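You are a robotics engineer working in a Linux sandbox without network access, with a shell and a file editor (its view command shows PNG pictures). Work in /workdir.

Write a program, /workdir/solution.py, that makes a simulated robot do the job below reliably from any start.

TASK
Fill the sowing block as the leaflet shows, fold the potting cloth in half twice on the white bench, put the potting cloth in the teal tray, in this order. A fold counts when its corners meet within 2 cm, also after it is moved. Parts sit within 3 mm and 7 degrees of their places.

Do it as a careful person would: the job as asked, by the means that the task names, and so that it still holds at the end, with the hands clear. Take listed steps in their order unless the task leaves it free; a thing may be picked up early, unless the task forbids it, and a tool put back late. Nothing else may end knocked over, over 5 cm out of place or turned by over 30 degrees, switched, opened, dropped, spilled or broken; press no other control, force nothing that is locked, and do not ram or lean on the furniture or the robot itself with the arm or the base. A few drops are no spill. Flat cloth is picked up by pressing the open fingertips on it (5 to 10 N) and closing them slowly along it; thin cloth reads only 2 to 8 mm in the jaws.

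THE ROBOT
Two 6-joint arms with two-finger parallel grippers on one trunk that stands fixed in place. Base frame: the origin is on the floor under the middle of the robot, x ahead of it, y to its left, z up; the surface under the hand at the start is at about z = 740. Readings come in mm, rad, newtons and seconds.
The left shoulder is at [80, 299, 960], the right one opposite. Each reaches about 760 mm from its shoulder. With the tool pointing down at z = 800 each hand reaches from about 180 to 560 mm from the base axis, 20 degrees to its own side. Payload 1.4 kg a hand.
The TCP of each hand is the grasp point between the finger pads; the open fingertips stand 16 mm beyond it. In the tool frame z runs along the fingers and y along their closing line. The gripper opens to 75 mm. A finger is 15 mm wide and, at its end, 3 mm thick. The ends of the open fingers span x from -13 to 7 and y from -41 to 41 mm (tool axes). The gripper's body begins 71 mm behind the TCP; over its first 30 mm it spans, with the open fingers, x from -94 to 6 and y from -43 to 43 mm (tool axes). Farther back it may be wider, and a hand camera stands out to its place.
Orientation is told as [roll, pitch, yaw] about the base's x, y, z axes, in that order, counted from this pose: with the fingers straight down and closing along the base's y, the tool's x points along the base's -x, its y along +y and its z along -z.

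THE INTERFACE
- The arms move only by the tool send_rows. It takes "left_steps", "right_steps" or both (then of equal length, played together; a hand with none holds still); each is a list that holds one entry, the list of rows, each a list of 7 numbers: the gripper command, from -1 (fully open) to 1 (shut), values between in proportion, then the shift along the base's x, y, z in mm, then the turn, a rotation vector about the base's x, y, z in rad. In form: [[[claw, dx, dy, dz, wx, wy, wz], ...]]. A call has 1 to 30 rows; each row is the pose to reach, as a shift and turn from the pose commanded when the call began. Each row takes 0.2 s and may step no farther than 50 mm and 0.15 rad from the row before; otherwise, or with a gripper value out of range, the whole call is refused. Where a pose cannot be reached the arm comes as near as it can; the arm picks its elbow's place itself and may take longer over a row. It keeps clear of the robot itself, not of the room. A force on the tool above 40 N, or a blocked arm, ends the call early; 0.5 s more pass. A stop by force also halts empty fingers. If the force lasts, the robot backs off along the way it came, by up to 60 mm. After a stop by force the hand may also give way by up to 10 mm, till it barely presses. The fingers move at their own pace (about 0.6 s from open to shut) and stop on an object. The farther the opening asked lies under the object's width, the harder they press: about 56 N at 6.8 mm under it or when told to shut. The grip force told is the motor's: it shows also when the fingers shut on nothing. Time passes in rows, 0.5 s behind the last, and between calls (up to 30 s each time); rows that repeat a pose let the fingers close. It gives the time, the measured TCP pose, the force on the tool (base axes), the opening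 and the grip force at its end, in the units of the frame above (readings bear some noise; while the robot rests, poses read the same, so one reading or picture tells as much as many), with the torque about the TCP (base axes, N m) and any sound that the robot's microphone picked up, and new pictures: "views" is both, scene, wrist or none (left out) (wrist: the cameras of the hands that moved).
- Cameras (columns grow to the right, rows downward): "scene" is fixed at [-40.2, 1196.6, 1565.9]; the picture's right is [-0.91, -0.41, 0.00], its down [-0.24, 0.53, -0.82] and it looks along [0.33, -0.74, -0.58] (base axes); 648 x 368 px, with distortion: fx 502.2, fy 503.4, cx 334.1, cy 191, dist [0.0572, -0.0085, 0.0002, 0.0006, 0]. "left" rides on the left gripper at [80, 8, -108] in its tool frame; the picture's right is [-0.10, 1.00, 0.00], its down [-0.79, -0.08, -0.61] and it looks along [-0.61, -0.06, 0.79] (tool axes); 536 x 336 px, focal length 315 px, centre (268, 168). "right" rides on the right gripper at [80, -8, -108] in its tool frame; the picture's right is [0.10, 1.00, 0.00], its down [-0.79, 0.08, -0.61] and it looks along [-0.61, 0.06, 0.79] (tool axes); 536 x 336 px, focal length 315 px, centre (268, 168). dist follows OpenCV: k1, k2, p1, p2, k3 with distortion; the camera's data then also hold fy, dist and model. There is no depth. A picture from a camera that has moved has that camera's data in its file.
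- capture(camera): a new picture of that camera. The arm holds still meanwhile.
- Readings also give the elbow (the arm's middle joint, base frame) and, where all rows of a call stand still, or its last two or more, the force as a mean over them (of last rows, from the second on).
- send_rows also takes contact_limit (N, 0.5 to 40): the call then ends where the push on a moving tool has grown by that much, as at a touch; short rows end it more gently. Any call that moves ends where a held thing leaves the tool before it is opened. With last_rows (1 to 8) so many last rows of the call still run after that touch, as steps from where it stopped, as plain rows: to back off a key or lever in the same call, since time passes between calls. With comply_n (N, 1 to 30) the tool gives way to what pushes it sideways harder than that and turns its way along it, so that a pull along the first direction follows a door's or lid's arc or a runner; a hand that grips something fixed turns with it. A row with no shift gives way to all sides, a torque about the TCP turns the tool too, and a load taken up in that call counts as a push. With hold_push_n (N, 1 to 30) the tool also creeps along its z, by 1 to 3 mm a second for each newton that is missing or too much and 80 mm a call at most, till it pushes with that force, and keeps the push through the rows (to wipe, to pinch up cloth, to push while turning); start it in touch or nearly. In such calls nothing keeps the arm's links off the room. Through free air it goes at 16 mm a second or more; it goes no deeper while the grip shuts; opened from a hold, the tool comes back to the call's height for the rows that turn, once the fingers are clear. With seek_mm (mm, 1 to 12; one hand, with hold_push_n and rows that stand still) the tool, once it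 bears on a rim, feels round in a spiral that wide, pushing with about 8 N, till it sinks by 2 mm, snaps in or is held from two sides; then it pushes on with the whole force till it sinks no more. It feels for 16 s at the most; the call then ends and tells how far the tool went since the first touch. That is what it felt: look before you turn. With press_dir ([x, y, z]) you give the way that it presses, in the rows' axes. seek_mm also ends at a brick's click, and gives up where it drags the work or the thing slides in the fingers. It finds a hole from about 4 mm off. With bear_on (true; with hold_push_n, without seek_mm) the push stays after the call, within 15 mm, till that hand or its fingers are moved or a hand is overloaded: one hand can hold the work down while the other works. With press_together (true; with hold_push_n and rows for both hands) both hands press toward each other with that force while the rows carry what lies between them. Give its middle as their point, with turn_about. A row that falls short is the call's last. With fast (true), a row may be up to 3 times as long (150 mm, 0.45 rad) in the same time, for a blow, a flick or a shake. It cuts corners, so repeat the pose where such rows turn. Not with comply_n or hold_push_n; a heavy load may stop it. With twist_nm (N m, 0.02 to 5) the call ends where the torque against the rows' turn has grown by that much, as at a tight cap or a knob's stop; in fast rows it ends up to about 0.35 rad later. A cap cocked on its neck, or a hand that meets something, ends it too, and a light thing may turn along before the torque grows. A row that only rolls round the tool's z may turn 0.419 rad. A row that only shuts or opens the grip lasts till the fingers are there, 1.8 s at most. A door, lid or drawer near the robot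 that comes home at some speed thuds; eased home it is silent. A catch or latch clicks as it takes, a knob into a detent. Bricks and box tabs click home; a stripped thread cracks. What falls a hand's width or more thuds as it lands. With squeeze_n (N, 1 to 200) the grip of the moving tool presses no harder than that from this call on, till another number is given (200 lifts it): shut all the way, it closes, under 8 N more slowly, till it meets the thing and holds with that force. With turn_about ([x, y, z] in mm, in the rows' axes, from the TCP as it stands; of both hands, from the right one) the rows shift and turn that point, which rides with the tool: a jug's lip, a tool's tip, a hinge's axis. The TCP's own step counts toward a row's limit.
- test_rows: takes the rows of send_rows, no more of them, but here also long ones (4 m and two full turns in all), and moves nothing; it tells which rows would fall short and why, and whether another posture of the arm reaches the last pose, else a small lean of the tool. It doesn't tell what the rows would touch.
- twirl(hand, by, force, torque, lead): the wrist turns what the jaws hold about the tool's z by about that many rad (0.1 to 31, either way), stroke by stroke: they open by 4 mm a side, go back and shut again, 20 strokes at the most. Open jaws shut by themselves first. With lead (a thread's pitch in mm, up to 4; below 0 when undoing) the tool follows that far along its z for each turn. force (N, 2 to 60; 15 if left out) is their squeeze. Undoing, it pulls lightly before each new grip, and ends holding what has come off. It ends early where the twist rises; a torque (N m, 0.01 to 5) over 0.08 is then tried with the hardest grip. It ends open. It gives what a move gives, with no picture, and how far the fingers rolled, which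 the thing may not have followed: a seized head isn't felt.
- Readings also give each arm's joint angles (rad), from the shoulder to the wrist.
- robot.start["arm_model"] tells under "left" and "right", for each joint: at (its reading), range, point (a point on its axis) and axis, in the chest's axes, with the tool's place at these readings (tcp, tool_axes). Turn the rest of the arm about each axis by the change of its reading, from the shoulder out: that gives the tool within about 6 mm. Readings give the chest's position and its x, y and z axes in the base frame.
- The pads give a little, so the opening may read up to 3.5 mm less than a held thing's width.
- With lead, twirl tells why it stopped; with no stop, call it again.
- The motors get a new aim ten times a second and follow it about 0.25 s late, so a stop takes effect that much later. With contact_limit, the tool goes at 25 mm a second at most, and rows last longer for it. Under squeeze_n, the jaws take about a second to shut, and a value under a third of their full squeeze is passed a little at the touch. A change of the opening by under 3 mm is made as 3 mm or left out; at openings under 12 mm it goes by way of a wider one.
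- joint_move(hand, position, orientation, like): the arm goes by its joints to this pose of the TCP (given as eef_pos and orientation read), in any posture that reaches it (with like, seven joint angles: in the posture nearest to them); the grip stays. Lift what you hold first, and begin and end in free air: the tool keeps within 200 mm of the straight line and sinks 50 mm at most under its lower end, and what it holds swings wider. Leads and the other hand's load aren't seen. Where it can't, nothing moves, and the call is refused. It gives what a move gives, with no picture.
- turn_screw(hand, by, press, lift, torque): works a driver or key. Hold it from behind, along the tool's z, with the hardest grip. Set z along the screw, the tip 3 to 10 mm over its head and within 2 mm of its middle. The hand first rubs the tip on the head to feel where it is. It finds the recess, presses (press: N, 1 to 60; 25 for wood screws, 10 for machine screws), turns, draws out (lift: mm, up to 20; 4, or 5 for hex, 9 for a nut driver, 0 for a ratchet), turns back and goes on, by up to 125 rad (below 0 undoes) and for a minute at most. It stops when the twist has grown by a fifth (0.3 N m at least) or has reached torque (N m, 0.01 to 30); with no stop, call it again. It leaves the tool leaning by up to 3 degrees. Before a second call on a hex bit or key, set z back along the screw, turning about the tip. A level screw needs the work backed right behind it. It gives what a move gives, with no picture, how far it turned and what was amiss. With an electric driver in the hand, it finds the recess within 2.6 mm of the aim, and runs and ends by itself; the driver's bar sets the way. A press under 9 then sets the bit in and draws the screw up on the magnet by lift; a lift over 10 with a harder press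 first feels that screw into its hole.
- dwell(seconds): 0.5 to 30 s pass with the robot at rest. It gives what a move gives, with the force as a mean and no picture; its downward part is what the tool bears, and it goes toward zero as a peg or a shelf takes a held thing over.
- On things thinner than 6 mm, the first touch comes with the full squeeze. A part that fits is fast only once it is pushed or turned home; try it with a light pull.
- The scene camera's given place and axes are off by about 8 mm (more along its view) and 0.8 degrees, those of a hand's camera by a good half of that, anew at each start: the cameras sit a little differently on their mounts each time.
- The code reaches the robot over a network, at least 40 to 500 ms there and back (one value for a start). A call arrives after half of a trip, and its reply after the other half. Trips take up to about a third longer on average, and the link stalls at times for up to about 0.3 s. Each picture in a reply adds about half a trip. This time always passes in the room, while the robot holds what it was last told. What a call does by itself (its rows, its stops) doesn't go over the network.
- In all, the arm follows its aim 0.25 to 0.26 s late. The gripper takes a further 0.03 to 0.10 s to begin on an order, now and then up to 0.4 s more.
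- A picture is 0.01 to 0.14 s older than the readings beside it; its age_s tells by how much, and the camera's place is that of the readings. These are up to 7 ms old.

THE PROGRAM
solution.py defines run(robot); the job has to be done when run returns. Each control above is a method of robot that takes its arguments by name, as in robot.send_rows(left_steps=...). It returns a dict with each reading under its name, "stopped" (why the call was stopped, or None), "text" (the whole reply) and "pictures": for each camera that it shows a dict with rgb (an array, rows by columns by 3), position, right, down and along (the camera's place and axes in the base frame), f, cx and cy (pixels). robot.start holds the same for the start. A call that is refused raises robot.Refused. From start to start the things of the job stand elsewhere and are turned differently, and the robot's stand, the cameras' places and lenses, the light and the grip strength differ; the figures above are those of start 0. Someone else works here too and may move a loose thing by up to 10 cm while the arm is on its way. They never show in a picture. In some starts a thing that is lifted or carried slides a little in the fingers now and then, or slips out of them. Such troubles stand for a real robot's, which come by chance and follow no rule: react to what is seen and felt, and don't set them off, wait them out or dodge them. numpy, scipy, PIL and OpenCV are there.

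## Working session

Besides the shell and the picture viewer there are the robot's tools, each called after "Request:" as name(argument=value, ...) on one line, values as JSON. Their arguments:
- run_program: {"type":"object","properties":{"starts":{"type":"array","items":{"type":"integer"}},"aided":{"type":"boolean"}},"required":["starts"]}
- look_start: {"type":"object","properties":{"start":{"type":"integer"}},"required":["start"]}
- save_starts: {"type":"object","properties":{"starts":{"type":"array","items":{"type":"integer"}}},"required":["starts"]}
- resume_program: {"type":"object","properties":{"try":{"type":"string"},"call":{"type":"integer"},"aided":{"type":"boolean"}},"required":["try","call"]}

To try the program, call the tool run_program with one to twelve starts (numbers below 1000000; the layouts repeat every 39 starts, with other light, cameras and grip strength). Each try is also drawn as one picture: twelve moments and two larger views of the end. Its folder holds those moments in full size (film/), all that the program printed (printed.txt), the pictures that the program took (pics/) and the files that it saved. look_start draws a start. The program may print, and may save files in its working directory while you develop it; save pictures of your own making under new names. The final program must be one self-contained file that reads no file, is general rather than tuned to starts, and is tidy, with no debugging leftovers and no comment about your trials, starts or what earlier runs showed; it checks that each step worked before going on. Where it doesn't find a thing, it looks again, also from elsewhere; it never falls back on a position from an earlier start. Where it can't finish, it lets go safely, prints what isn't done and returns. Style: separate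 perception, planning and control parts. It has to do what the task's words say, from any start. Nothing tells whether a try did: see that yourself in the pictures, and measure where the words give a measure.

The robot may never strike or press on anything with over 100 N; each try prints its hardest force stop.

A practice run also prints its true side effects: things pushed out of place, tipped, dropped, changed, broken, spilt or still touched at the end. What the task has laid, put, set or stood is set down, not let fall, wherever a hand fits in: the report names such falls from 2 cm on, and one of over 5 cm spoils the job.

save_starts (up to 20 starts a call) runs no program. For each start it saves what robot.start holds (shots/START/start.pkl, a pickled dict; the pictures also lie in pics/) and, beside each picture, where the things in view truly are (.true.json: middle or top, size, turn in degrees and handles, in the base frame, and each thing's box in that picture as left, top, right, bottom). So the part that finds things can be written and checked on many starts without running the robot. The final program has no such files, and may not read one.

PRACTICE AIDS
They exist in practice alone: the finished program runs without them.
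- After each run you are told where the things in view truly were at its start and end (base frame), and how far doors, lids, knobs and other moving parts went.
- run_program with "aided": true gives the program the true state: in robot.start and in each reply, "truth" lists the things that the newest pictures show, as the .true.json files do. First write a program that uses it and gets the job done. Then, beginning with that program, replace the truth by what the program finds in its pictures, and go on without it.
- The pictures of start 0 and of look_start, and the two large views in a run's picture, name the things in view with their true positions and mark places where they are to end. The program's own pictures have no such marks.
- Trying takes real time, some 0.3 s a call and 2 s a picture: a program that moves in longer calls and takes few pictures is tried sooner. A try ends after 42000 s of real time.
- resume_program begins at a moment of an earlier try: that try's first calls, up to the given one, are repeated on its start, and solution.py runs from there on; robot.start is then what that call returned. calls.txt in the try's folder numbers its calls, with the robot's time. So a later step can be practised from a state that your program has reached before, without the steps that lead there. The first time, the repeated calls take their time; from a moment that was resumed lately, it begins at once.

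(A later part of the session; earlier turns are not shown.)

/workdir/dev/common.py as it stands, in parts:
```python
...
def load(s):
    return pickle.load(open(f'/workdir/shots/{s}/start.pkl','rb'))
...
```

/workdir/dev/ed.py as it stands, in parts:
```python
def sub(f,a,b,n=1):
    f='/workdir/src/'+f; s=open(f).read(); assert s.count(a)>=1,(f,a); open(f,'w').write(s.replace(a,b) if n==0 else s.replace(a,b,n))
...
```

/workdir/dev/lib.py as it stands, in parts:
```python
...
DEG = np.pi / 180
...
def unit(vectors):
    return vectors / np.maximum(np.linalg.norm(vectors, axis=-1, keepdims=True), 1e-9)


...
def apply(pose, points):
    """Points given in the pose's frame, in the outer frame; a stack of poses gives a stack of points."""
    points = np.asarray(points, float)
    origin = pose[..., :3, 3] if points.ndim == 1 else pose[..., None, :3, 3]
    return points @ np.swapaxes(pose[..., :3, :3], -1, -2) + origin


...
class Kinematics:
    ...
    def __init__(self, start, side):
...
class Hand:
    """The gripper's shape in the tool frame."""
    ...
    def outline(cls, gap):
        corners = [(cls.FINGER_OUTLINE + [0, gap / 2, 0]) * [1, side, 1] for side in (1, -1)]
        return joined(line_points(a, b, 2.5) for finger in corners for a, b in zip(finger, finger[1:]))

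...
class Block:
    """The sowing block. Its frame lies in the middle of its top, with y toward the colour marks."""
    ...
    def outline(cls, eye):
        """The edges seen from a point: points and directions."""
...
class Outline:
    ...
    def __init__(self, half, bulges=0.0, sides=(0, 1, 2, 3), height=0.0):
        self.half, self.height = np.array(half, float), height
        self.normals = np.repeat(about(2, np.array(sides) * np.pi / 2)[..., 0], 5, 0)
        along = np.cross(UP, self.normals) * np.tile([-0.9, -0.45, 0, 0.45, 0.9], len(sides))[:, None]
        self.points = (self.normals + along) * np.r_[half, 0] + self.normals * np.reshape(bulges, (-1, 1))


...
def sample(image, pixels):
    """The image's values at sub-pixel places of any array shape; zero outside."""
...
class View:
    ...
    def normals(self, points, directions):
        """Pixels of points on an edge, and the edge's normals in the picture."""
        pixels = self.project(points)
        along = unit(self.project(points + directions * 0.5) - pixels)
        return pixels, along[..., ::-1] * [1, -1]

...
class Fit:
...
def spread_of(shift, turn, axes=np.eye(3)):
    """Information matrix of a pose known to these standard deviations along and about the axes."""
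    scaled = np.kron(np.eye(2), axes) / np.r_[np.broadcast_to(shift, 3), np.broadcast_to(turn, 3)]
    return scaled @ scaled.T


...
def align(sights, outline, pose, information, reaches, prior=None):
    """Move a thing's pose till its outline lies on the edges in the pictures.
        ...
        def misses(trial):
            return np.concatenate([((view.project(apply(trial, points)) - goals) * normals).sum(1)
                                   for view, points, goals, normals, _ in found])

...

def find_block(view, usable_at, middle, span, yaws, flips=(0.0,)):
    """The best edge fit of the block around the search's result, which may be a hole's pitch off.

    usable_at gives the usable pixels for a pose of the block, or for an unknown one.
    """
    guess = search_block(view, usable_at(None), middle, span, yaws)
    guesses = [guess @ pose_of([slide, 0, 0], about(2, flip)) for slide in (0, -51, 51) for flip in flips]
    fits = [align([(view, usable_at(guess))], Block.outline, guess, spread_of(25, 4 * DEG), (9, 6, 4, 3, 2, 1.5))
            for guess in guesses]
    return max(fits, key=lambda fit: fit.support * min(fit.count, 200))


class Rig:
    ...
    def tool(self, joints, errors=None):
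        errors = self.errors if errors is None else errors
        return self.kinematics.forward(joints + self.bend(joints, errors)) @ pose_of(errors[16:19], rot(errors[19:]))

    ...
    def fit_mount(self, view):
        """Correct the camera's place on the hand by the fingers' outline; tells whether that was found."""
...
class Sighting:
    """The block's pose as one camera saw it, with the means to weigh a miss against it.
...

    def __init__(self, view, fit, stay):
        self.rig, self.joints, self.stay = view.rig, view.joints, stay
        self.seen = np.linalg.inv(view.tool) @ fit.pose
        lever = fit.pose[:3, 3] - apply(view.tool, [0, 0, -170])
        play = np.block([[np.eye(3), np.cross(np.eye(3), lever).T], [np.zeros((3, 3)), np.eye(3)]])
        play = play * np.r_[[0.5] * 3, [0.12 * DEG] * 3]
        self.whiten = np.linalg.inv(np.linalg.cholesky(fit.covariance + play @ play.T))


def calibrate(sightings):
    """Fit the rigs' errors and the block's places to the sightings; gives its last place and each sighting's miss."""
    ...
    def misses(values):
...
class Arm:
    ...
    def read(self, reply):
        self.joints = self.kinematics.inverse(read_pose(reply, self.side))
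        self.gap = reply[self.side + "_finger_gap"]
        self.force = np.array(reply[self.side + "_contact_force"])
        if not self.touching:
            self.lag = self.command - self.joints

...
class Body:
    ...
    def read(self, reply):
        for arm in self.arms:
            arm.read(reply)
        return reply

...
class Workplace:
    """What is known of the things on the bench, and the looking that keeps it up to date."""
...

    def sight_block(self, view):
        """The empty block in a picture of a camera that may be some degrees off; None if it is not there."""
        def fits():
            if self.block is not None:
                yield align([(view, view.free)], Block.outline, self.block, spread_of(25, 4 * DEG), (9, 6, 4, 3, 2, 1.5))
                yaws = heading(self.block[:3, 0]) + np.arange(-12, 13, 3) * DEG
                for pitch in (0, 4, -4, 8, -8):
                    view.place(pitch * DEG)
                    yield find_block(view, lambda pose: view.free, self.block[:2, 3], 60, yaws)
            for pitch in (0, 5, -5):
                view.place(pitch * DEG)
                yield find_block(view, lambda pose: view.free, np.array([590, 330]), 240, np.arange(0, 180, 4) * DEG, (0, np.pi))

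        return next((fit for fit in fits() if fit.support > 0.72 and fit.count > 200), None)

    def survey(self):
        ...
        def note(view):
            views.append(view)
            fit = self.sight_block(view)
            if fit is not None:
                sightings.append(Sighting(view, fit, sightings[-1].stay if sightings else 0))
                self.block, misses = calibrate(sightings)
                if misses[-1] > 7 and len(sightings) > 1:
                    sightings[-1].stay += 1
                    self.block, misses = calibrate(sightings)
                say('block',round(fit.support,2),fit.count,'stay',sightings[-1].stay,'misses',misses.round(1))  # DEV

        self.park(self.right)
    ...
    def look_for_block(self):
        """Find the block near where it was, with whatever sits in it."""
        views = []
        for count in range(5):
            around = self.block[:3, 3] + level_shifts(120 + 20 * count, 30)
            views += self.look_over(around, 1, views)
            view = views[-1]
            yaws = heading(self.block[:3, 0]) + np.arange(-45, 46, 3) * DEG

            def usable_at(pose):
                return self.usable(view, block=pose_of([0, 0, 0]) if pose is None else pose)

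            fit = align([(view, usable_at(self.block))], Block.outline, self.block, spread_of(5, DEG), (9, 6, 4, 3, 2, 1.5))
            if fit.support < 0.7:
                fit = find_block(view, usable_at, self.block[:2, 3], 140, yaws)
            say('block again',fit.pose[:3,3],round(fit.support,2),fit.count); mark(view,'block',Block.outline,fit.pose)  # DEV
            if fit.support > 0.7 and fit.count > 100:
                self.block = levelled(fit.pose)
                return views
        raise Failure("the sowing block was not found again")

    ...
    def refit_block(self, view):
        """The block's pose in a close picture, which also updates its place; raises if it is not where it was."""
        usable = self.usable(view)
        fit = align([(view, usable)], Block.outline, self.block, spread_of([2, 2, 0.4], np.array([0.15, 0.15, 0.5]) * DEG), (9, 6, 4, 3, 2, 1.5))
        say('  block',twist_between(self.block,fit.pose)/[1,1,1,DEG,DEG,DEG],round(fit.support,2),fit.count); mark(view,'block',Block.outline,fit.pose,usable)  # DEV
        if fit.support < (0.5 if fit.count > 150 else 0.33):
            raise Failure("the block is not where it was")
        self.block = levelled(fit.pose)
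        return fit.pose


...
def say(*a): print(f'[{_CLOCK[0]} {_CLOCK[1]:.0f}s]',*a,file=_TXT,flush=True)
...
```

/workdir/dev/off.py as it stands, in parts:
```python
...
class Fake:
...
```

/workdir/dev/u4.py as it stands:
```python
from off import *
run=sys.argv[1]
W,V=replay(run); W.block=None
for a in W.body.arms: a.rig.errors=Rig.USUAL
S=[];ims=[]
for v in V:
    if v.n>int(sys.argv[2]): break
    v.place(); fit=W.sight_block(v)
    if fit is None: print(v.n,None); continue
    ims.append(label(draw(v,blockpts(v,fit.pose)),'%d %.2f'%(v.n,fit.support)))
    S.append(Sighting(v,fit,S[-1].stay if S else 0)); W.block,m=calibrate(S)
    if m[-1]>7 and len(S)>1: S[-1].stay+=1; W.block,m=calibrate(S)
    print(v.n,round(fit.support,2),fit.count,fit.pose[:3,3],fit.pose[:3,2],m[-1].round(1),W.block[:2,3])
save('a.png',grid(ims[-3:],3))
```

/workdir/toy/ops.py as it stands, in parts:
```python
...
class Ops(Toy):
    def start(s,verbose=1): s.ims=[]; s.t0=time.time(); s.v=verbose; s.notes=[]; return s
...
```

View /workdir/view/a.png

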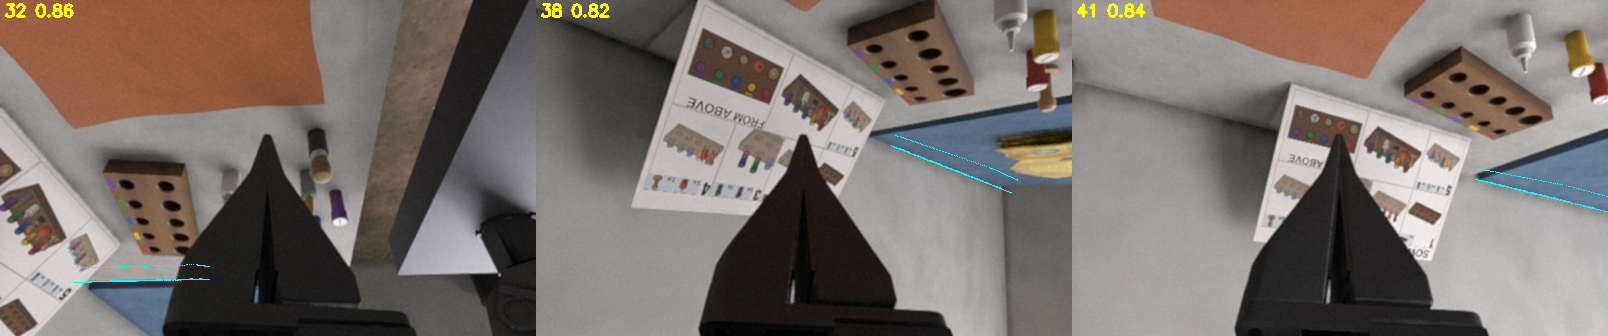

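```bash
cd /workdir/dev; ls ../shots | wc -l; cat > u5.py <<'E'
from off import *
import re
def blur(start,side):
    W=Workplace(Fake(start)); a=getattr(W,side); v=W.first_views[side=='right']
    if not a.rig.fit_mount(v): return np.nan,np.nan
    P,D=Hand.outline(v.gap); px,n=v.normals(apply(v.tool,P),D@v.tool[:3,:3].T)
    g=start['pictures'][side]['rgb'].astype(np.float32).mean(2); s=np.arange(-5,5.01,.25)
    pr=sample(g,px[:,None]+s[:,None]*n[:,None]); c=np.abs(pr[:,-1]-pr[:,0]); ok=c>60
    sl=np.abs(pr[ok,4:]-pr[ok,:-4]).max(1)/c[ok]
    noise=np.median(np.abs(g-cv2.blur(g,(3,3)))[g>100])
    return 0.4/np.median(sl),noise
if __name__=='__main__':
  for run in sorted(glob.glob('/workdir/runs/09[56]_*')):
    st=pickle.load(open(run+'/log.pkl','rb'))[2]; t=open(run+'/log.txt').read()
    s=[float(x) for x in re.findall(r'\] block ([\d.]+) \d+ stay',t)]
    ag=[float(x) for x in re.findall(r'block again \[.*\] ([\d.]+) ',t)]; cl=[float(x) for x in re.findall(r'\]   block \[.*\] ([\d.]+) ',t)]
    print(run[-12:],'L %.2f %.1f'%blur(st,'left'),'sup %.2f'%np.mean(s[:7]),'again',np.min(ag or [9]),'close',np.min(cl or [9]),'| R %.2f %.1f'%blur(st,'right'),'sup %.2f'%np.mean(s[7:]))
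  B=np.array([[blur(load(s),x) for x in('left','right')] for s in sorted(map(int,os.listdir('/workdir/shots')))])
  print(np.isnan(B).sum(),np.nanpercentile(B[...,0],[0,10,50,90,97,100]),np.nanpercentile(B[...,1],[0,10,50,90,100]))
E
python3 u5.py
```

```text
49
/095_start41 L 0.98 1.1 sup 0.83 again 0.24 close 0.46 | R 0.72 0.8 sup 0.87
/095_start66 L 0.81 0.7 sup 0.91 again 0.86 close 0.78 | R 0.60 0.7 sup 0.89
/095_start68 L 0.68 1.1 sup 0.90 again 0.37 close 0.67 | R 0.75 0.6 sup 0.87
/095_start73 L 0.51 1.4 sup 0.93 again 0.79 close 0.78 | R 0.64 1.3 sup 0.92
/095_start74 L 0.69 0.8 sup 0.93 again 0.98 close 0.82 | R 0.54 1.0 sup 0.92
/095_start75 L 0.54 1.0 sup 0.92 again 0.95 close 0.74 | R 0.96 1.0 sup 0.78
/095_start76 L 0.52 1.4 sup 0.93 again 0.84 close 0.78 | R 0.77 1.3 sup 0.89
/095_start77 L 0.91 1.3 sup 0.84 again 0.18 close 0.72 | R 0.52 0.7 sup 0.90
/095_start82 L 0.85 0.7 sup 0.90 again 0.92 close 0.91 | R 0.49 0.8 sup 0.89
/095_start84 L 0.69 0.7 sup 0.90 again 0.34 close 0.85 | R 0.56 0.9 sup 0.91
/095_start85 L 0.55 1.0 sup 0.92 again 0.96 close 0.78 | R 1.03 1.3 sup 0.73
/095_start88 L 0.91 0.6 sup 0.84 again 0.7 close 0.67 | R 0.61 1.1 sup 0.88
096_start117 L 0.60 0.6 sup 0.92 again 0.17 close 0.7 | R 0.43 1.3 sup 0.92
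096_start119 L 0.67 0.7 sup 0.94 again 0.79 close 0.8 | R 0.71 0.7 sup 0.92
096_start126 L 0.65 0.7 sup 0.94 again 0.23 close 0.75 | R 0.71 0.6 sup 0.90
096_start127 L 0.68 0.6 sup 0.92 again 0.9 close 0.79 | R 0.58 0.6 sup 0.88
096_start135 L 0.82 0.9 sup 0.91 again 0.84 close 0.77 | R 0.45 1.1 sup 0.93
096_start137 L 0.53 0.7 sup 0.93 again 9 close 9 | R 1.04 0.9 sup 0.72
096_start141 L 0.85 1.0 sup 0.86 again 0.47 close 0.75 | R 0.45 1.1 sup 0.93
096_start143 L 0.54 1.4 sup 0.93 again 0.87 close 0.64 | R 0.46 1.0 sup 0.91
096_start144 L 0.43 1.1 sup 0.91 again 0.75 close 0.75 | R 0.63 0.7 sup 0.87
096_start145 L 0.95 0.7 sup 0.83 again 0.05 close 0.04 | R 0.96 0.9 sup 0.84
096_start151 L 0.62 1.2 sup 0.89 again 0.88 close 0.83 | R 0.69 1.0 sup 0.85
096_start155 L 0.60 0.8 sup 0.93 again 0.2 close 0.74 | R 0.62 1.0 sup 0.89
0 [0.38 0.42 0.61 0.84 0.94 0.99] [0.44 0.56 0.85 1.37 1.78]
```

```bash
cd /workdir/dev; cat ed.py; cp -r ../src src_096; cat > /tmp/e.py <<'E'
from ed import *
sub('20_see','''def find_block(view, usable_at, middle, span, yaws, flips=(0.0,)):''','''def fit_block(view, usable, guess, shift=25.0, turn=4 * DEG):
    """The block's edge fit from a guess that may be off by so much. Edge-on it has no support, as any line would match."""
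    fit = align([(view, usable)], Block.outline, guess, spread_of(shift, turn), (9, 6, 4, 3, 2, 1.5))
    if unit(apply(np.linalg.inv(fit.pose), view.camera[:3, 3]))[2] < 0.25:
        fit.support = 0.0
    return fit


def find_block(view, usable_at, middle, span, yaws, flips=(0.0,)):''')
sub('20_see','''    fits = [align([(view, usable_at(guess))], Block.outline, guess, spread_of(25, 4 * DEG), (9, 6, 4, 3, 2, 1.5))
            for guess in guesses]
    return max(fits, key=lambda fit: fit.support * min(fit.count, 200))''','''    return max((fit_block(view, usable_at(guess), guess) for guess in guesses), key=lambda fit: fit.support * min(fit.count, 200))''')
sub('20_see','''    def __init__(self, view, fit, stay):
        self.rig, self.joints, self.stay = view.rig, view.joints, stay''','''    def __init__(self, view, fit, stay):
        self.rig, self.joints, self.support, self.stay = view.rig, view.joints, fit.support, stay''')
sub('70_survey','''    def sight_block(self, view):
        """The empty block in a picture of a camera that may be some degrees off; None if it is not there."""''','''    def sight_block(self, view, stay):
        """A sighting of the empty block by a camera that may be some degrees off; None if it is not in the picture.

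        A clear fit is taken at once; in a blurred picture, which has none, the best of all is.
        """''')
sub('70_survey','''yield align([(view, view.free)], Block.outline, self.block, spread_of(25, 4 * DEG), (9, 6, 4, 3, 2, 1.5))''','''yield fit_block(view, view.free, self.block)''')
sub('70_survey','''        return next((fit for fit in fits() if fit.support > 0.72 and fit.count > 200), None)
''','''        best = None
        for fit in fits():
            if fit.count > 200 and fit.support > (0.52 if best is None else best.support):
                best = Sighting(view, fit, stay)
                if fit.support > 0.72:
                    break
        return best
''')
sub('70_survey','''            fit = self.sight_block(view)
            if fit is not None:
                sightings.append(Sighting(view, fit, sightings[-1].stay if sightings else 0))
                self.block, misses = calibrate(sightings)
                if misses[-1] > 7 and len(sightings) > 1:
                    sightings[-1].stay += 1
                    self.block, misses = calibrate(sightings)
                say('block',round(fit.support,2),fit.count,'stay',sightings[-1].stay,'misses',misses.round(1))  # DEV
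''','''            sighting = self.sight_block(view, sightings[-1].stay if sightings else 0)
            if sighting is None:
                return
            sightings.append(sighting)
            self.block, misses = calibrate(sightings)
            if misses[-1] > 7 and len(sightings) > 1:
                sighting.stay += 1
                self.block, misses = calibrate(sightings)
                if misses[-1] > 12:
                    sightings.pop()
                    self.block = calibrate(sightings)[0]
            say('block',round(sighting.support,2),0,'stay',sighting.stay,'misses',misses.round(1))  # DEV
''')
sub('70_survey','''fit = align([(view, usable_at(self.block))], Block.outline, self.block, spread_of(5, DEG), (9, 6, 4, 3, 2, 1.5))''','''fit = fit_block(view, usable_at(self.block), self.block, 5, DEG)''')
sub('70_survey','''            if fit.support > 0.7 and fit.count > 100:''','''            if fit.support > 0.7 - 0.04 * count and fit.count > 100:''')
sub('70_survey','''fit = align([(view, usable)], Block.outline, self.block, spread_of([2, 2, 0.4], np.array([0.15, 0.15, 0.5]) * DEG), (9, 6, 4, 3, 2, 1.5))''','''fit = fit_block(view, usable, self.block, [2, 2, 0.4], np.array([0.15, 0.15, 0.5]) * DEG)''')
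E
PYTHONPATH=. python3 /tmp/e.py; grep -h "block again" ../runs/09[56]_*/log.txt | awk '{print $(NF-1)}' | sort -n | tr '\n' ' '; echo;  grep "\]   block" ../runs/095_start41/log.txt | awk '{print $(NF-1),$NF}' | tr '\n' ';'
sed -i 's/fit=W.sight_block(v)/fit=W.sight_block(v,S[-1].stay if S else 0)/; /ims.append/d; /^save/d; s/S.append(Sighting(v,fit,S\[-1\].stay if S else 0))/S.append(fit)/; s/fit.count,fit.pose\[:3,3\],fit.pose\[:3,2\],//' u4.py; echo "print((W.right.rig.errors-Rig.USUAL)/Rig.SPREAD)" >> u4.py; time python3 u4.py 096_start145 50 | tail -9;  python3 u4.py 096_start137 46 | tail -8
```

```text
def sub(f,a,b,n=1):
    f='/workdir/src/'+f; s=open(f).read(); assert s.count(a)>=1,(f,a); open(f,'w').write(s.replace(a,b) if n==0 else s.replace(a,b,n))
def between(f,a,b,new):
    """replace from the start of a up to (not including) b; b None = end"""
    f='/workdir/src/'+f; s=open(f).read(); i=s.index(a); j=len(s) if b is None else s.index(b,i+1); open(f,'w').write(s[:i]+new+s[j:])
0.05 0.05 0.14 0.15 0.17 0.18 0.2 0.23 0.24 0.26 0.27 0.34 0.37 0.47 0.58 0.7 0.75 0.75 0.76 0.79 0.79 0.84 0.84 0.84 0.84 0.84 0.85 0.86 0.87 0.88 0.88 0.9 0.9 0.91 0.92 0.92 0.95 0.95 0.96 0.98 0.98 0.98 
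0.84 461;0.72 293;0.86 522;0.75 195;0.84 448;0.66 116;0.87 471;0.75 117;0.79 412;0.69 81;0.89 480;0.66 123;0.84 431;0.64 83;0.87 369;0.61 119;0.87 309;0.59 69;0.86 230;0.78 231;0.91 200;0.7 53;0.85 223;0.75 162;0.75 201;0.64 146;0.74 222;0.75 72;0.61 227;0.46 109;0.68 139;0.91 110;Traceback (most recent call last):
  File "/tmp/e.py", line 2, in <module>
    sub('20_see','''def find_block(view, usable_at, middle, span, yaws, flips=(0.0,)):''','''def fit_block(view, usable, guess, shift=25.0, turn=4 * DEG):
    ~~~^^^^^^^^^^^^^^^^^^^^^^^^^^^^^^^^^^^^^^^^^^^^^^^^^^^^^^^^^^^^^^^^^^^^^^^^^^^^^^^^^^^^^^^^^^^^^^^^^^^^^^^^^^^^^^^^^^^^^^^^^^^^^^^^^^^^^^^^^^^^^^^^^^^
        """The block's edge fit from a guess that may be off by so much. Edge-on it has no support, as any line would match."""
        ^^^^^^^^^^^^^^^^^^^^^^^^^^^^^^^^^^^^^^^^^^^^^^^^^^^^^^^^^^^^^^^^^^^^^^^^^^^^^^^^^^^^^^^^^^^^^^^^^^^^^^^^^^^^^^^^^^^^^^^
    ...<5 lines>...
    
    
    def find_block(view, usable_at, middle, span, yaws, flips=(0.0,)):''')
    ^^^^^^^^^^^^^^^^^^^^^^^^^^^^^^^^^^^^^^^^^^^^^^^^^^^^^^^^^^^^^^^^^^^^^^
  File "/workdir/dev/ed.py", line 2, in sub
    f='/workdir/src/'+f; s=open(f).read(); assert s.count(a)>=1,(f,a); open(f,'w').write(s.replace(a,b) if n==0 else s.replace(a,b,n))
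                           ~~~~^^^
FileNotFoundError: [Errno 2] No such file or directory: '/workdir/src/20_see'
Traceback (most recent call last):
  File "/workdir/dev/u4.py", line 8, in <module>
    v.place(); fit=W.sight_block(v,S[-1].stay if S else 0)
                   ~~~~~~~~~~~~~^^^^^^^^^^^^^^^^^^^^^^^^^^
TypeError: Workplace.sight_block() takes 2 positional arguments but 3 were given

real	0m4.007s
user	0m6.476s
sys	0m0.535s
Traceback (most recent call last):
  File "/workdir/dev/u4.py", line 8, in <module>
    v.place(); fit=W.sight_block(v,S[-1].stay if S else 0)
                   ~~~~~~~~~~~~~^^^^^^^^^^^^^^^^^^^^^^^^^^
TypeError: Workplace.sight_block() takes 2 positional arguments but 3 were given
```

```bash
cd /workdir; cat src/46_folds.py
```

```text
# ======================================================================================================
# Planning: work on the cloth
# ======================================================================================================

def border_of(low, high, count=7):
    """Points around a level rectangle."""
    points = grid_of(np.linspace(low[0], high[0], count), np.linspace(low[1], high[1], count), [0])
    return points[(np.isin(points[:, 0], (low[0], high[0]))) | np.isin(points[:, 1], (low[1], high[1]))]


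class Site:
    """The bench's front edge and the things around the cloth: the filled block, the tray, the leaflet and what stands at the back."""

    def __init__(self, edge, block, tray):
        self.edge, self.tray = edge, tray
        foot = [max(block[0, 3] + 80, edge + 415), block[1, 3] - 325, BENCH]
        leaning = pose_of(foot, about(1, 20 * DEG)) @ pose_of([100, 400, 100])
        self.boxes = {"block": (block, np.r_[Block.HALF, 72]), "tray": (tray, np.r_[Tray.OUTER.half, Tray.RIM - BENCH]),
                      "leaflet": (leaning, np.array([100, 400, 200])), "back": (pose_of([edge + 640, 0, BENCH]), np.array([100, 900, 150]))}

    def room(self, points, names=None):
        distances = [box_distance(apply(np.linalg.inv(pose), points), half)
                     for name, (pose, half) in self.boxes.items() if names is None or name in names]
        return np.minimum.reduce(distances)

    def hand_room(self, points):
        """A hand may also reach into the tray."""
        inside = (Tray.INNER - np.abs(apply(np.linalg.inv(self.tray), points)[..., :2])).min(-1)
        return np.minimum(self.room(points, ("block", "leaflet", "back")), np.maximum(self.room(points, ("tray",)), inside))

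    def roomy_place(self, near, radius):
        """A place close to a given one where a round thing has room, or nearly."""
        shifts = grid_of(np.arange(-100, 101, 10), np.arange(-150, 151, 10), [0])
        places = shifts + [*near[:2], BENCH]
        lack = radius - np.minimum(self.room(places), places[:, 0] - self.edge + 70)
        return places[np.hypot(5 * np.maximum(lack, 0), np.linalg.norm(shifts, axis=1)).argmin(), :2]

    def strains(self, rig, tools, gap):
        """How far tool poses go past the comfortable limits of an arm and its surroundings; 2 is too far."""
        kinematics, joints = rig.kinematics, rig.joints_for(tools, 1)
        miss = np.linalg.norm(rig.tool(joints)[..., :3, 3] - tools[..., :3, 3], axis=-1)
        past = np.maximum(kinematics.LIMITS[:, 0] + [0.05, 0.05, 0.2, 0.05, 0.05, 0.07] - joints, joints - kinematics.LIMITS[:, 1] + 0.06)
        balls = Hand.balls(gap)
        balls = np.r_[balls[:-3:3], balls[-3:]]
        centres = apply(tools, balls[:, :3])
        room = np.minimum(self.hand_room(centres), np.where(balls[:, 2] < -10, centres[..., 2] - BENCH + 6, np.inf)) - balls[:, 3]
        others = np.stack([(miss - 4) / 3, (14 - body_clearance(kinematics, joints, Hand.OPEN)) / 4, (12 - room.min(-1)) / 4], -1)
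        return np.maximum(np.concatenate([past / [0.02, 0.02, 0.08, 0.025, 0.02, 0.025], others], -1), 0), joints


def best_values(rate, seeds, steps):
    """Least squares over stacked trials; rate gives strains and dislikes. Returns values and their worst strain."""
    def misses(trials):
        return np.concatenate([part.reshape(len(trials), -1) for part in rate(trials)], 1)

    def slopes(values):
        table = misses(values + np.r_[np.zeros((1, len(steps))), np.diag(steps * 0.02)])
        return (table[1:] - table[0]).T / (steps * 0.02)

    fits = [least_squares(lambda values: misses(values[None])[0], seed, slopes, x_scale=steps, max_nfev=40, ftol=1e-3) for seed in seeds]
    values = min(fits, key=lambda fit: fit.cost).x
    return values, rate(values[None])[0].max()


def leaving(tool):
    """The way out of the laid cloth: back along the fingers, then up."""
    back = tool @ pose_of([0, 0, -35])
    return np.stack([back, shifted(back, 85 * UP)], -3)


def finger_tools(frames, offsets, lean, tilt, facing):
    """Tool poses that close along the x of level frames, with one fingertip at their origin and the grasp point so far ahead of it.

    lean points the fingers along x, tilt points them along y times facing.
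    """
    leaning = frames[..., :3, :3] @ about(1, -lean)
    tips = frames[..., :3, 3] + leaning[..., 0] * np.asarray(offsets)[..., None]
    return Hand.on_tips(tips, leaning @ about(2, facing * np.pi / 2) @ about(1, np.pi - tilt))


def stacked(parts):
    """The parts of a rating side by side, one row for each trial, counting only what is above zero."""
    return np.concatenate([np.maximum(part, 0).reshape(len(part), -1) for part in parts], 1)


class Pat:
    """A hand presses the packet's corners flat in the tray, since the pinch leaves the top one curled up.

    The values of a plan are the hand's yaw, tilt and lean.
    """

    GAP, FORCE, INSET = 6.0, 10.0, (11, 8)

    def __init__(self, site, rig, packet):
        border = apply(np.linalg.inv(packet.frame), packet.points)
        self.site, self.rig, self.spot = site, rig, apply(packet.frame, [*(border[[4, 5], [0, 1]] - self.INSET), 9])

    def tools(self, values):
        """Above the spot, near it and on it."""
        axes = about(2, values[..., 0]) @ about(0, values[..., 2]) @ about(1, np.pi - values[..., 1])
        return Hand.on_tips(self.spot + np.outer([110, 45, 0], UP), np.repeat(axes[..., None, :, :], 3, -3))

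    def plan(self):
        """Finds the most upright hand that the arm can bring there; gives its worst strain."""
        def rate(values):
            return stacked([self.site.strains(self.rig, self.tools(values), self.GAP)[0]]), (values - liked) / leeway

        liked, leeway = np.r_[heading(self.spot - self.rig.kinematics.base), 0, 0], np.array([60, 30, 25]) * DEG
        self.values, strain = best_values(rate, liked + leeway * np.array([[0, 0.7, 0], [1, 0.5, 0], [-1, 0.5, 0]]), leeway)
        return strain


class Drape:
    """The first fold: both hands pinch up a ridge across the cloth, lift it till the halves hang, and lay these down trailing.

    The ridge's frame has y along the ridge and x toward the trailing halves. The values of a plan are the place and
    yaw of that frame at the end and, for both hands, the tilt along the ridge at the pinch and afterwards, and the
    lean toward the trailing cloth when lifted, at touchdown and at the end.
    """

    GAP, FORCE, OFFSETS = 46.0, 12.0, (126, -134)
    # Share of the way to the laying frame, x in it, height, step apart, share of the second tilt and of the three leans.
    STATIONS = np.array([[0, 0, 110, 40, 0, 0, 0, 0], [0, 0, 45, 0, 0, 0, 0, 0], [0, 0, 0, 0, 0, 0, 0, 0], [0, 0, 192, 0, 0.2, 1, 0, 0],
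                         [1, 213, 192, 0, 1, 0, 1, 0], [1, 213, 157, 0, 1, 0, 1, 0], [1, 203, 127, 0, 1, 0, 0.9, 0.1],
                         [1, 153, 122, 0, 1, 0, 0.7, 0.3], [1, 20, 22, 0, 1, 0, 0, 1], [1, 0, 8, 0, 1, 0, 0, 1]])

    def __init__(self, site, rigs, cloth):
        self.site, self.rigs, self.ridge = site, rigs, place_of(cloth.frame @ Cloth.MIDDLE)

    def between(self, first, counts):
        """So many stations on each leg from the given station on."""
        legs = zip(self.STATIONS[first:], self.STATIONS[first + 1:], counts)
        return np.concatenate([np.linspace(start, end, count + 1)[1:] for start, end, count in legs])

    def frames(self, values, stations):
        share = stations[:, 0]
        end = values[..., None, :3] + about(2, values[..., 2])[..., None, :, 0] * (stations[:, 1] / np.maximum(share, 1e-9))[:, None]
        frames = frame_at(self.ridge + (end - self.ridge) * share[:, None], self.ridge[2] + wrap(end[..., 2] - self.ridge[2]) * share)
        return shifted(frames, stations[:, 2:3] * UP)

    def tools(self, values, stations):
        frames, courses = self.frames(values, stations), []
        for hand, offset in enumerate(self.OFFSETS):
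            tilts, leans = values[..., 3 + hand:7:2], values[..., 7 + hand::2]
            tilt = tilts[..., :1] + (tilts[..., 1:] - tilts[..., :1]) * stations[:, 4]
            spots = frames @ pose_of(np.outer(offset + np.sign(offset) * stations[:, 3], [0, 1, 0]))
            courses.append(finger_tools(spots, 0.0, leans @ stations[:, 5:8].T, tilt, -np.sign(offset)))
        return courses

    def strains(self, values):
        stations = np.r_[self.STATIONS[:1], self.between(0, (1, 1, 2, 5, 1, 1, 1, 2, 1))]
        parts, balls = [], []
        for rig, tools in zip(self.rigs, self.tools(values, stations)):
            strains, joints = self.site.strains(rig, np.concatenate([tools, leaving(tools[:, -1])], 1), self.GAP)
            parts.append(strains)
            balls.append(arm_balls(rig.kinematics, joints))
        frames, (length, width) = self.frames(values, stations), Cloth.OPEN.half
        hanging = apply(frames[:, 4:10], grid_of([0], np.linspace(-width, width, 7), [14 - length]))
        swept = apply(frames[:, -1], border_of([-10, -width], [self.STATIONS[4, 1] + 15, width], 9))
        laid = apply(frames[:, -1], border_of([-10, -width], [length - 10, width], 2))
        return stacked([*parts, (18 - room_between(*balls)) / 4, (25 - self.site.room(hanging, ("block", "leaflet"))) / 10,
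                        (6 - self.site.room(swept)) / 12, (self.site.edge + 4 - laid[..., 0]) / 8])

    def plan(self):
        """Finds the values nearest to the liked ones that the arms can carry out; gives their worst strain.

        The folded cloth should come to lie where there is room to turn it.
        """
        def rate(values):
            lack = np.linalg.norm(Cloth.STRIP.half) + 12 - self.site.room(values[:, 1:2] * [0, 1, 0] + [liked[0] + 100, -20, BENCH], ("block", "tray"))
            return self.strains(values), np.c_[(values - liked) / leeway, (values[:, 5:7] - values[:, 3:5]) / (3 * DEG), np.maximum(lack, 0) / 15]

        liked = np.r_[max(self.site.edge + 30, 320), -60, np.array([0, 12, 12, 12, 12, 0, 0, 0, 0, 20, 20]) * DEG]
        leeway = np.r_[20, 70, np.array([6, 6, 6, 8, 8, 10, 10, 10, 10, 8, 8]) * DEG]
        self.values, strain = best_values(rate, liked + leeway * np.array([[0], [0.7], [-0.7]]), leeway)
        return strain

    @property
    def strip(self):
        """The frame of the folded cloth."""
        return frame_at(self.values, self.values[2]) @ pose_of([Cloth.STRIP.half[0] - 12, 0, 0])


@dataclass
class Pinch:
    """How a hand takes the strip's end. Its inner finger stands still on the cloth while the outer one closes on it.

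    outer is where that finger starts, counted from the hem, and drop how much lower it runs; inset is counted from
    the strip's side, and slack is how far the hand then gives way toward the other.
    """

    facing: int
    gap: float
    outer: float
    drop: float
    inset: float
    slack: float
    tilt: float

    @property
    def inner(self):
        return self.outer + self.gap


class Flip:
    """The second fold: both hands take the strip's near end, draw it up and lay it over onto the far end.

    The left hand has the open corner, the right one grips beside the first fold. Their outer fingers start on the
    bench and push the hems ahead of them, so that both layers buckle into the jaws. After the laying these fingers
    stroke the pinched end out and press it down.

    The frames of the two ends lie at their open corners, with x away from the robot. The values of a plan are the
    near frame's place and yaw, the x in it where the end hangs, and for both hands the turn, lean and tilt at the
    pinch, in the hang and at the end.
    """

    PINCHES = (Pinch(-1, 47, -5.8, 1.3, 17, 0, 22 * DEG), Pinch(1, 44, -5, 0, 23, 6, 12 * DEG))
    FORCE, CREEP, OVERSHOOT, ASIDE, OPENING = 15.0, 4.0, 8.5, -1.0, 30.0
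    ABOVE, NEAR, ON, SHUT, RAISED, RISING, HANGING, OVER, DOWN, LAID, OPENED, STROKED, PRESSED, CLEAR = range(14)

    def __init__(self, site, rigs, strip):
        self.site, self.rigs, self.far = site, rigs, None
        border = apply(np.linalg.inv(strip.frame), strip.points)
        self.near = strip.frame @ pose_of([border[4, 0], border[5, 1], 0], about(2, -90 * DEG))
        self.to_strip = np.linalg.inv(self.near) @ strip.frame
        sides = -self.PINCHES[0].inset, border[10, 0] - border[4, 0] + self.PINCHES[1].inset
        self.stations = [self.stations_of(*hand) for hand in zip(self.PINCHES, border[5, 1] - border[[5, 9], 1], sides)]

    def stations_of(self, pinch, hem, y):
        """Rows of frame (near, hang, far), the inner fingertip's x, y and z in it, gap, stage and share of the stage's lean."""
        x, gap, inside, length = hem + pinch.inner, pinch.gap, y + pinch.slack, Cloth.STRIP.half[1]
        crease, radius, stroked = self.OVERSHOOT - length, length - 12 - x, self.OPENING + self.OVERSHOOT - 11 - hem
        return np.array([
            [0, x, y - 25 * pinch.facing, 110, gap, 0, 1], [0, x, y, 45, gap, 0, 1], [0, x, y, 2, gap, 0, 1], [0, x + self.CREEP, y, 2, 0, 0, 1],
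            [0, x + self.CREEP - 8, inside, 18, 0, 0.15, 1], [0.5, x / 2, inside, 95 - x / 2, 0, 0.6, 1], [1, 0, inside, 170 - x, 0, 1, 1],
            [2, crease + 0.25 * radius, inside, 0.97 * radius, 0, 1.35, 1], [2, crease + 0.8 * radius, inside, 0.58 * radius, 0, 1.7, 1],
            [2, self.OVERSHOOT - x, inside, 8, 0, 2, 1], [2, self.OVERSHOOT - x + 10, inside, 12, self.OPENING, 2, 0.2],
            *([2, stroked, inside, z, self.OPENING, 2, 0.2] for z in (12, 6, 90))])

    def ends(self, values):
        """The near frame and the far one. Till it is seen, the far end is expected where the hanging strip drags it."""
        near = frame_at(values, values[..., 2])
        return near, near @ pose_of((values[..., 3:4] + 221) * [1, 0, 0]) if self.far is None else np.broadcast_to(self.far, near.shape)

    def tools(self, values, hand, stations=None):
        pinch, stations = self.PINCHES[hand], self.stations[hand] if stations is None else stations
        (near, far), (which, _, _, _, gap, stage, share) = self.ends(values), stations.T
        hang = near[..., None, :, :] @ pose_of((values[..., 3:4] * which)[..., None] * [1, 0, 0])
        frames = np.where(which[:, None, None] < 2, hang, (far @ pose_of([0, self.ASIDE, 0]))[..., None, :, :])
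        weights = np.maximum(1 - np.abs(stage[:, None] - np.arange(3)), 0)
        turn, lean, tilt = np.moveaxis(weights @ values[..., 4 + 9 * hand:13 + 9 * hand].reshape(values.shape[:-1] + (3, 3)), -1, 0)
        lean = lean * share + weights[:, 0] * np.arctan(pinch.drop / np.maximum(gap, 12))
        return finger_tools(frames @ pose_of(stations[:, 1:4], about(2, turn)), -gap / 2, lean, tilt, pinch.facing)

    def closing(self, hand, gaps):
        """The planned tool poses on the cloth at these gaps."""
        start, end = self.stations[hand][[self.ON, self.SHUT]]
        return self.tools(self.values, hand, end + np.outer(np.asarray(gaps) / self.PINCHES[hand].gap, start - end))

    def strains(self, values):
        tools = [self.tools(values, hand) for hand in (0, 1)]
        parts, joints = zip(*(self.site.strains(rig, course, self.OPENING) for rig, course in zip(self.rigs, tools)))
        arms = room_between(*(arm_balls(rig.kinematics, way) for rig, way in zip(self.rigs, joints)))
        balls = Hand.balls(20)[:-1]
        hands = room_between(*((apply(course[:, 1:], balls[:, :3]), balls[:, 3]) for course in tools))
        crease = apply(self.ends(values)[1], grid_of([-2 * Cloth.PACKET.half[0]], [0, -2 * Cloth.PACKET.half[1]], [0]))
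        return stacked([*parts, (12 - arms) / 4, (14 - hands) / 2, (self.site.edge + 12 - crease[..., 0]) / 8])

    def solve(self, liked, leeway, free, strains):
        """Finds the free values nearest to the liked ones that the arms can carry out; gives their worst strain."""
        def filled(chosen):
            values = np.tile(liked, (len(chosen), 1))
            values[:, free] = chosen
            return values

        def rate(chosen):
            values = filled(chosen)
            return strains(values), np.c_[(values - liked) / leeway, (values[:, [12, 21]] - values[:, [6, 15]]) / (5 * DEG)]

        chosen, strain = best_values(rate, [liked[free]], leeway[free])
        self.values = filled(chosen[None])[0]
        return strain

    def preferences(self, place):
        """The liked values with the near frame at a place, their leeway, and which of them may vary anywhere."""
        angles = [[0, lean * DEG, pinch.tilt] for pinch in self.PINCHES for lean in (0, -5, -30)]
        leeway = np.r_[25, 60, 10 * DEG, 25, np.tile([3, 3, 6, 10, 15, 6, 6, 6, 6], 2) * DEG]
        return np.r_[place, -45, np.ravel(angles)], leeway, np.setdiff1d(np.arange(3, 22), [5, 14])

    def plan(self):
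        """For the strip as it lies."""
        return self.solve(*self.preferences(place_of(self.near)), self.strains)

    def plan_end(self, far):
        """Anew from the hang on, for a far end that has been seen."""
        self.far = far
        return self.solve(self.values, self.preferences(np.zeros(3))[1], np.r_[10:13, 19:22], self.strains)

    def best_place(self):
        """The strip's place and yaw where the flip works best."""
        def strains(values):
            border = apply(self.ends(values)[0] @ self.to_strip, border_of(-Cloth.STRIP.half, Cloth.STRIP.half, 9))
            return stacked([self.strains(values), (15 - self.site.room(border)) / 12, (self.site.edge + 40 - border[..., 0]) / 10])

        liked, leeway, free = self.preferences([360, -20, 0])
        self.solve(liked, leeway, np.r_[:3, free], strains)
        return place_of(self.ends(self.values)[0] @ self.to_strip)

    @property
    def packet(self):
        """The frame of the folded cloth."""
        return self.ends(self.values)[1] @ pose_of([*-Cloth.PACKET.half, 0])


class Slide:
    """One hand presses its open fingertips on the cloth and takes it along an arc over the bench.

    The spot is chosen so that a plain pull there gives the wanted turn, since a twist makes the layers slip. The
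    fingertips stay on all layers and off the springy folds, and off that end of a strip whose turning would buckle
    its open side. The values of a plan are the cloth's place and yaw at the end, the spot and the hand's yaw in the
    cloth's frame, and the hand's tilt at the start and at the end.
    """

    def __init__(self, site, rig, cloth):
        self.site, self.rig, self.start, self.half = site, rig, place_of(cloth.frame), cloth.outline.half
        folded = np.array([cloth.outline is not Cloth.OPEN, cloth.outline is Cloth.PACKET])
        self.low, self.high = 30 + 15 * folded - self.half, self.half - 30
        self.lever = self.half[1] * (0.5 if cloth.outline is Cloth.STRIP else 1)

    def frames(self, values, shares):
        turn = wrap(values[..., 2:3] - self.start[2])
        chord = ((values[..., :2] - self.start[:2]) @ [1, 1j])[..., None]
        part = chord * np.exp(0.5j * turn * (shares - 1)) * shares * np.sinc(shares * turn / 2 / np.pi) / np.sinc(turn / 2 / np.pi)
        return frame_at(self.start[:2] + np.stack([part.real, part.imag], -1), self.start[2] + turn * shares)

    def tools(self, values, shares):
        hands = self.frames(values, shares) @ pose_of(values[..., None, 3:6] * [1, 1, 0], about(2, values[..., 5:6]))
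        tilt = values[..., 6:7] + (values[..., 7:8] - values[..., 6:7]) * shares
        return Hand.on_tips(hands[..., :3, 3], hands[..., :3, :3] @ about(1, np.pi - tilt))

    def strains(self, values):
        shares = np.linspace(0, 1, 6)
        tools = self.tools(values, shares)
        arm = self.site.strains(self.rig, np.concatenate([tools, shifted(tools[:, [0, -1]], 110 * UP)], 1), Hand.OPEN)[0]
        tips = values[:, None, 3:5] + about(2, values[:, 5])[:, None, :2, 1] * [[39], [-39]]
        border = apply(self.frames(values, shares), border_of(-self.half, self.half, 9))
        room, ahead = self.site.room(border), border[..., 0] - self.site.edge
        lever = -values[:, 4] * np.tanh(4 * wrap(values[:, 2] - self.start[2]))
        return stacked([arm, (self.low - tips) / 4, (tips - self.high) / 4, (lever - self.lever) / 2,
                        (np.minimum(room[:, :1], 10) - room) / 8, (np.minimum(ahead[:, :1], 0) - ahead) / 25])

    def dislikes(self, values):
        """The twist that the fingertips must add to the pull, and how far they are from the cloth's leading side."""
        turn, radius = wrap(values[:, 2] - self.start[2]), 0.54 * np.linalg.norm(self.half)
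        way = (values[:, :2] - self.start[:2]) @ [1, 1j] * np.exp(-1j * (self.start[2] + turn / 2)) / np.sinc(turn / 2 / np.pi)
        effort = np.hypot(np.abs(way), turn * radius) + 5
        pull = np.conj(values[:, 3:5] @ [1, 1j]) * way
        return np.c_[(turn * radius**2 - pull.imag) / effort / 25, (0.8 * self.half.min() * np.abs(way) - pull.real) / effort / 70]

    def plan(self, goal, leeway):
        """The plan that comes nearest to the goal's place and yaw; gives its cost and its worst strain."""
        def rate(values):
            return self.strains(values), np.c_[(values[:, :3] - goal) / leeway, self.dislikes(values), values[:, 6:] / (35 * DEG)]

        turn = wrap(goal[2] - self.start[2])
        facing = heading((goal[:2] + self.start[:2]) / 2 - self.rig.kinematics.base[:2]) - self.start[2] - turn / 2
        seeds = [np.r_[goal, 0, 0, facing + swing, 0.2, 0.2] for swing in (0, -0.8, 0.8)]
        self.values, strain = best_values(rate, seeds, np.r_[leeway, 30, 30, 0.3, 0.2, 0.2])
        return sum((part**2).sum() for part in rate(self.values[None])), strain


def best_slide(site, rigs, cloth, goal, leeway):
    """The better arm's slide toward the goal, and its worst strain."""
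    slides = [Slide(site, rig, cloth) for rig in rigs]
    ratings = [slide.plan(goal, leeway) for slide in slides]
    best = ratings.index(min(ratings))
    return slides[best], ratings[best][1]


class Haul:
    """A hand grips the packet across its last fold, raises that edge and trails the rest over the tray's rim.

    The upper finger comes down on the front of the round fold, since behind its crest it would roll up the top layer.
    The values of a plan are the packet's place and yaw at the start, how far aside and how turned it ends in the
    tray, and the hand's tilt along the fold and its lean toward the trailing cloth, each at the grip and at the end.
    """

    GAP, OPENING, LEAN, THINNEST = 42.0, 22.0, 40 * DEG, 1.0
    ABOVE, NEAR, ON, SHUT, RAISED, OVER, ACROSS, DOWN, LAID = range(9)
    # Frame (the fold at the start, the packet at the end), the lower fingertip's x and z in it, gap and share of the second angles.
    STATIONS = np.array([[0, -45, 110, GAP, 0], [0, -40, 35, GAP, 0], [0, -26.5, -1, GAP, 0], [0, 11, -1, 0, 0], [0, -9, 65, 0, 0.1],
                         [1, 76, 65, 0, 0.5], [1, -30, 65, 0, 0.9], [1, -68, 30, 0, 1], [1, -72, 12, 0, 1]])

    def __init__(self, site, rig, packet, deeper=0.0):
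        self.site, self.rig, self.start = site, rig, place_of(packet.frame)
        self.fold = pose_of([apply(np.linalg.inv(packet.frame), packet.points[12])[0] + deeper, 0, 0])
        self.middle = frame_at(site.tray[:2, 3], (heading(site.tray[:3, 0]) - np.pi / 4) % (np.pi / 2) + np.pi / 4)

    def ends(self, values):
        """The packet's frames at the start and in the tray."""
        return frame_at(values, values[..., 2]), self.middle @ pose_of(values[..., 3:4] * [0, 1, 0], about(2, values[..., 4]))

    def tools(self, values):
        (start, end), (which, x, z, gap, share) = self.ends(values), self.STATIONS.T
        frames = np.where(which[:, None, None] < 1, (start @ self.fold)[..., None, :, :], end[..., None, :, :])
        tilt, lean = (values[..., k:k + 1] + (values[..., k + 1:k + 2] - values[..., k:k + 1]) * share for k in (5, 7))
        return finger_tools(frames @ pose_of(np.c_[x, 0 * x, z]), gap / 2, lean, tilt, -1)

    def bends(self, values):
        """How far the packet turns on its way to the tray, how far that way runs across it, and its length."""
        start, end = self.ends(values)
        turn, way = wrap(values[:, 2] - heading(end[:, :3, 0])), (start @ self.fold)[:, :3, 3] - apply(end, [self.STATIONS[self.OVER, 1], 0, 0])
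        return turn, wrap(heading(way) - values[:, 2] + turn / 2), np.linalg.norm(way, axis=1)

    def strains(self, values):
        tools, (turn, across, length) = self.tools(values), self.bends(values)
        carrying = np.concatenate([tools[:, self.SHUT:], leaving(tools[:, -1])], 1)
        corners = apply(np.linalg.inv(self.site.tray) @ self.ends(values)[1], border_of(-Cloth.PACKET.half, Cloth.PACKET.half, 2))
        return stacked([self.site.strains(self.rig, tools[:, :self.SHUT], self.GAP)[0],
                        self.site.strains(self.rig, carrying, self.OPENING)[0], (np.abs(corners[..., :2]) - Tray.INNER + 8) / 3,
                        (np.abs(turn) - 22 * DEG) / (8 * DEG), (np.abs(across) - 16 * DEG) / (8 * DEG), (length - 170) / 40])

    def solve(self, free, more):
        """Finds the free values nearest to the liked ones, heeding more strains; gives the worst strain."""
        def rate(chosen):
            values = np.tile(liked, (len(chosen), 1))
            values[:, free] = chosen
            bends = np.transpose(self.bends(values)) - [0, 0, 90]
            dislikes = np.c_[(values - liked) / leeway, (values[:, 6] - values[:, 5]) / (15 * DEG), bends / [15 * DEG, 8 * DEG, 25]]
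            return stacked([self.strains(values), *more(values)]), dislikes

        liked, leeway = np.r_[self.start, 0, 0, 0, 0, self.LEAN, 28 * DEG], np.r_[150, 500, 5, 6, np.array([6, 25, 25, 3, 10]) * DEG]
        seed = np.r_[place_of(self.middle @ pose_of([255, 0, 0])), liked[3:]]
        self.values = liked.copy()
        seeds = seed, seed + leeway * [0, 0, 0, 0, 0, 1, 1, 0, -1]
        self.values[free], strain = best_values(rate, [seed[free] for seed in seeds], np.r_[30, 30, 0.2, leeway[3:]][free])
        return strain

    def plan(self):
        """For the packet as it lies."""
        return self.solve(np.arange(3, 9), lambda values: [])

    def best_place(self):
        """The packet's place and yaw where the haul works best."""
        def more(values):
            border = apply(self.ends(values)[0], border_of(-Cloth.PACKET.half, Cloth.PACKET.half))
            return (30 - self.site.room(border)) / 12, (self.site.edge + 25 - border[..., 0]) / 10

        self.solve(np.arange(9), more)
        return self.values[:3]
```

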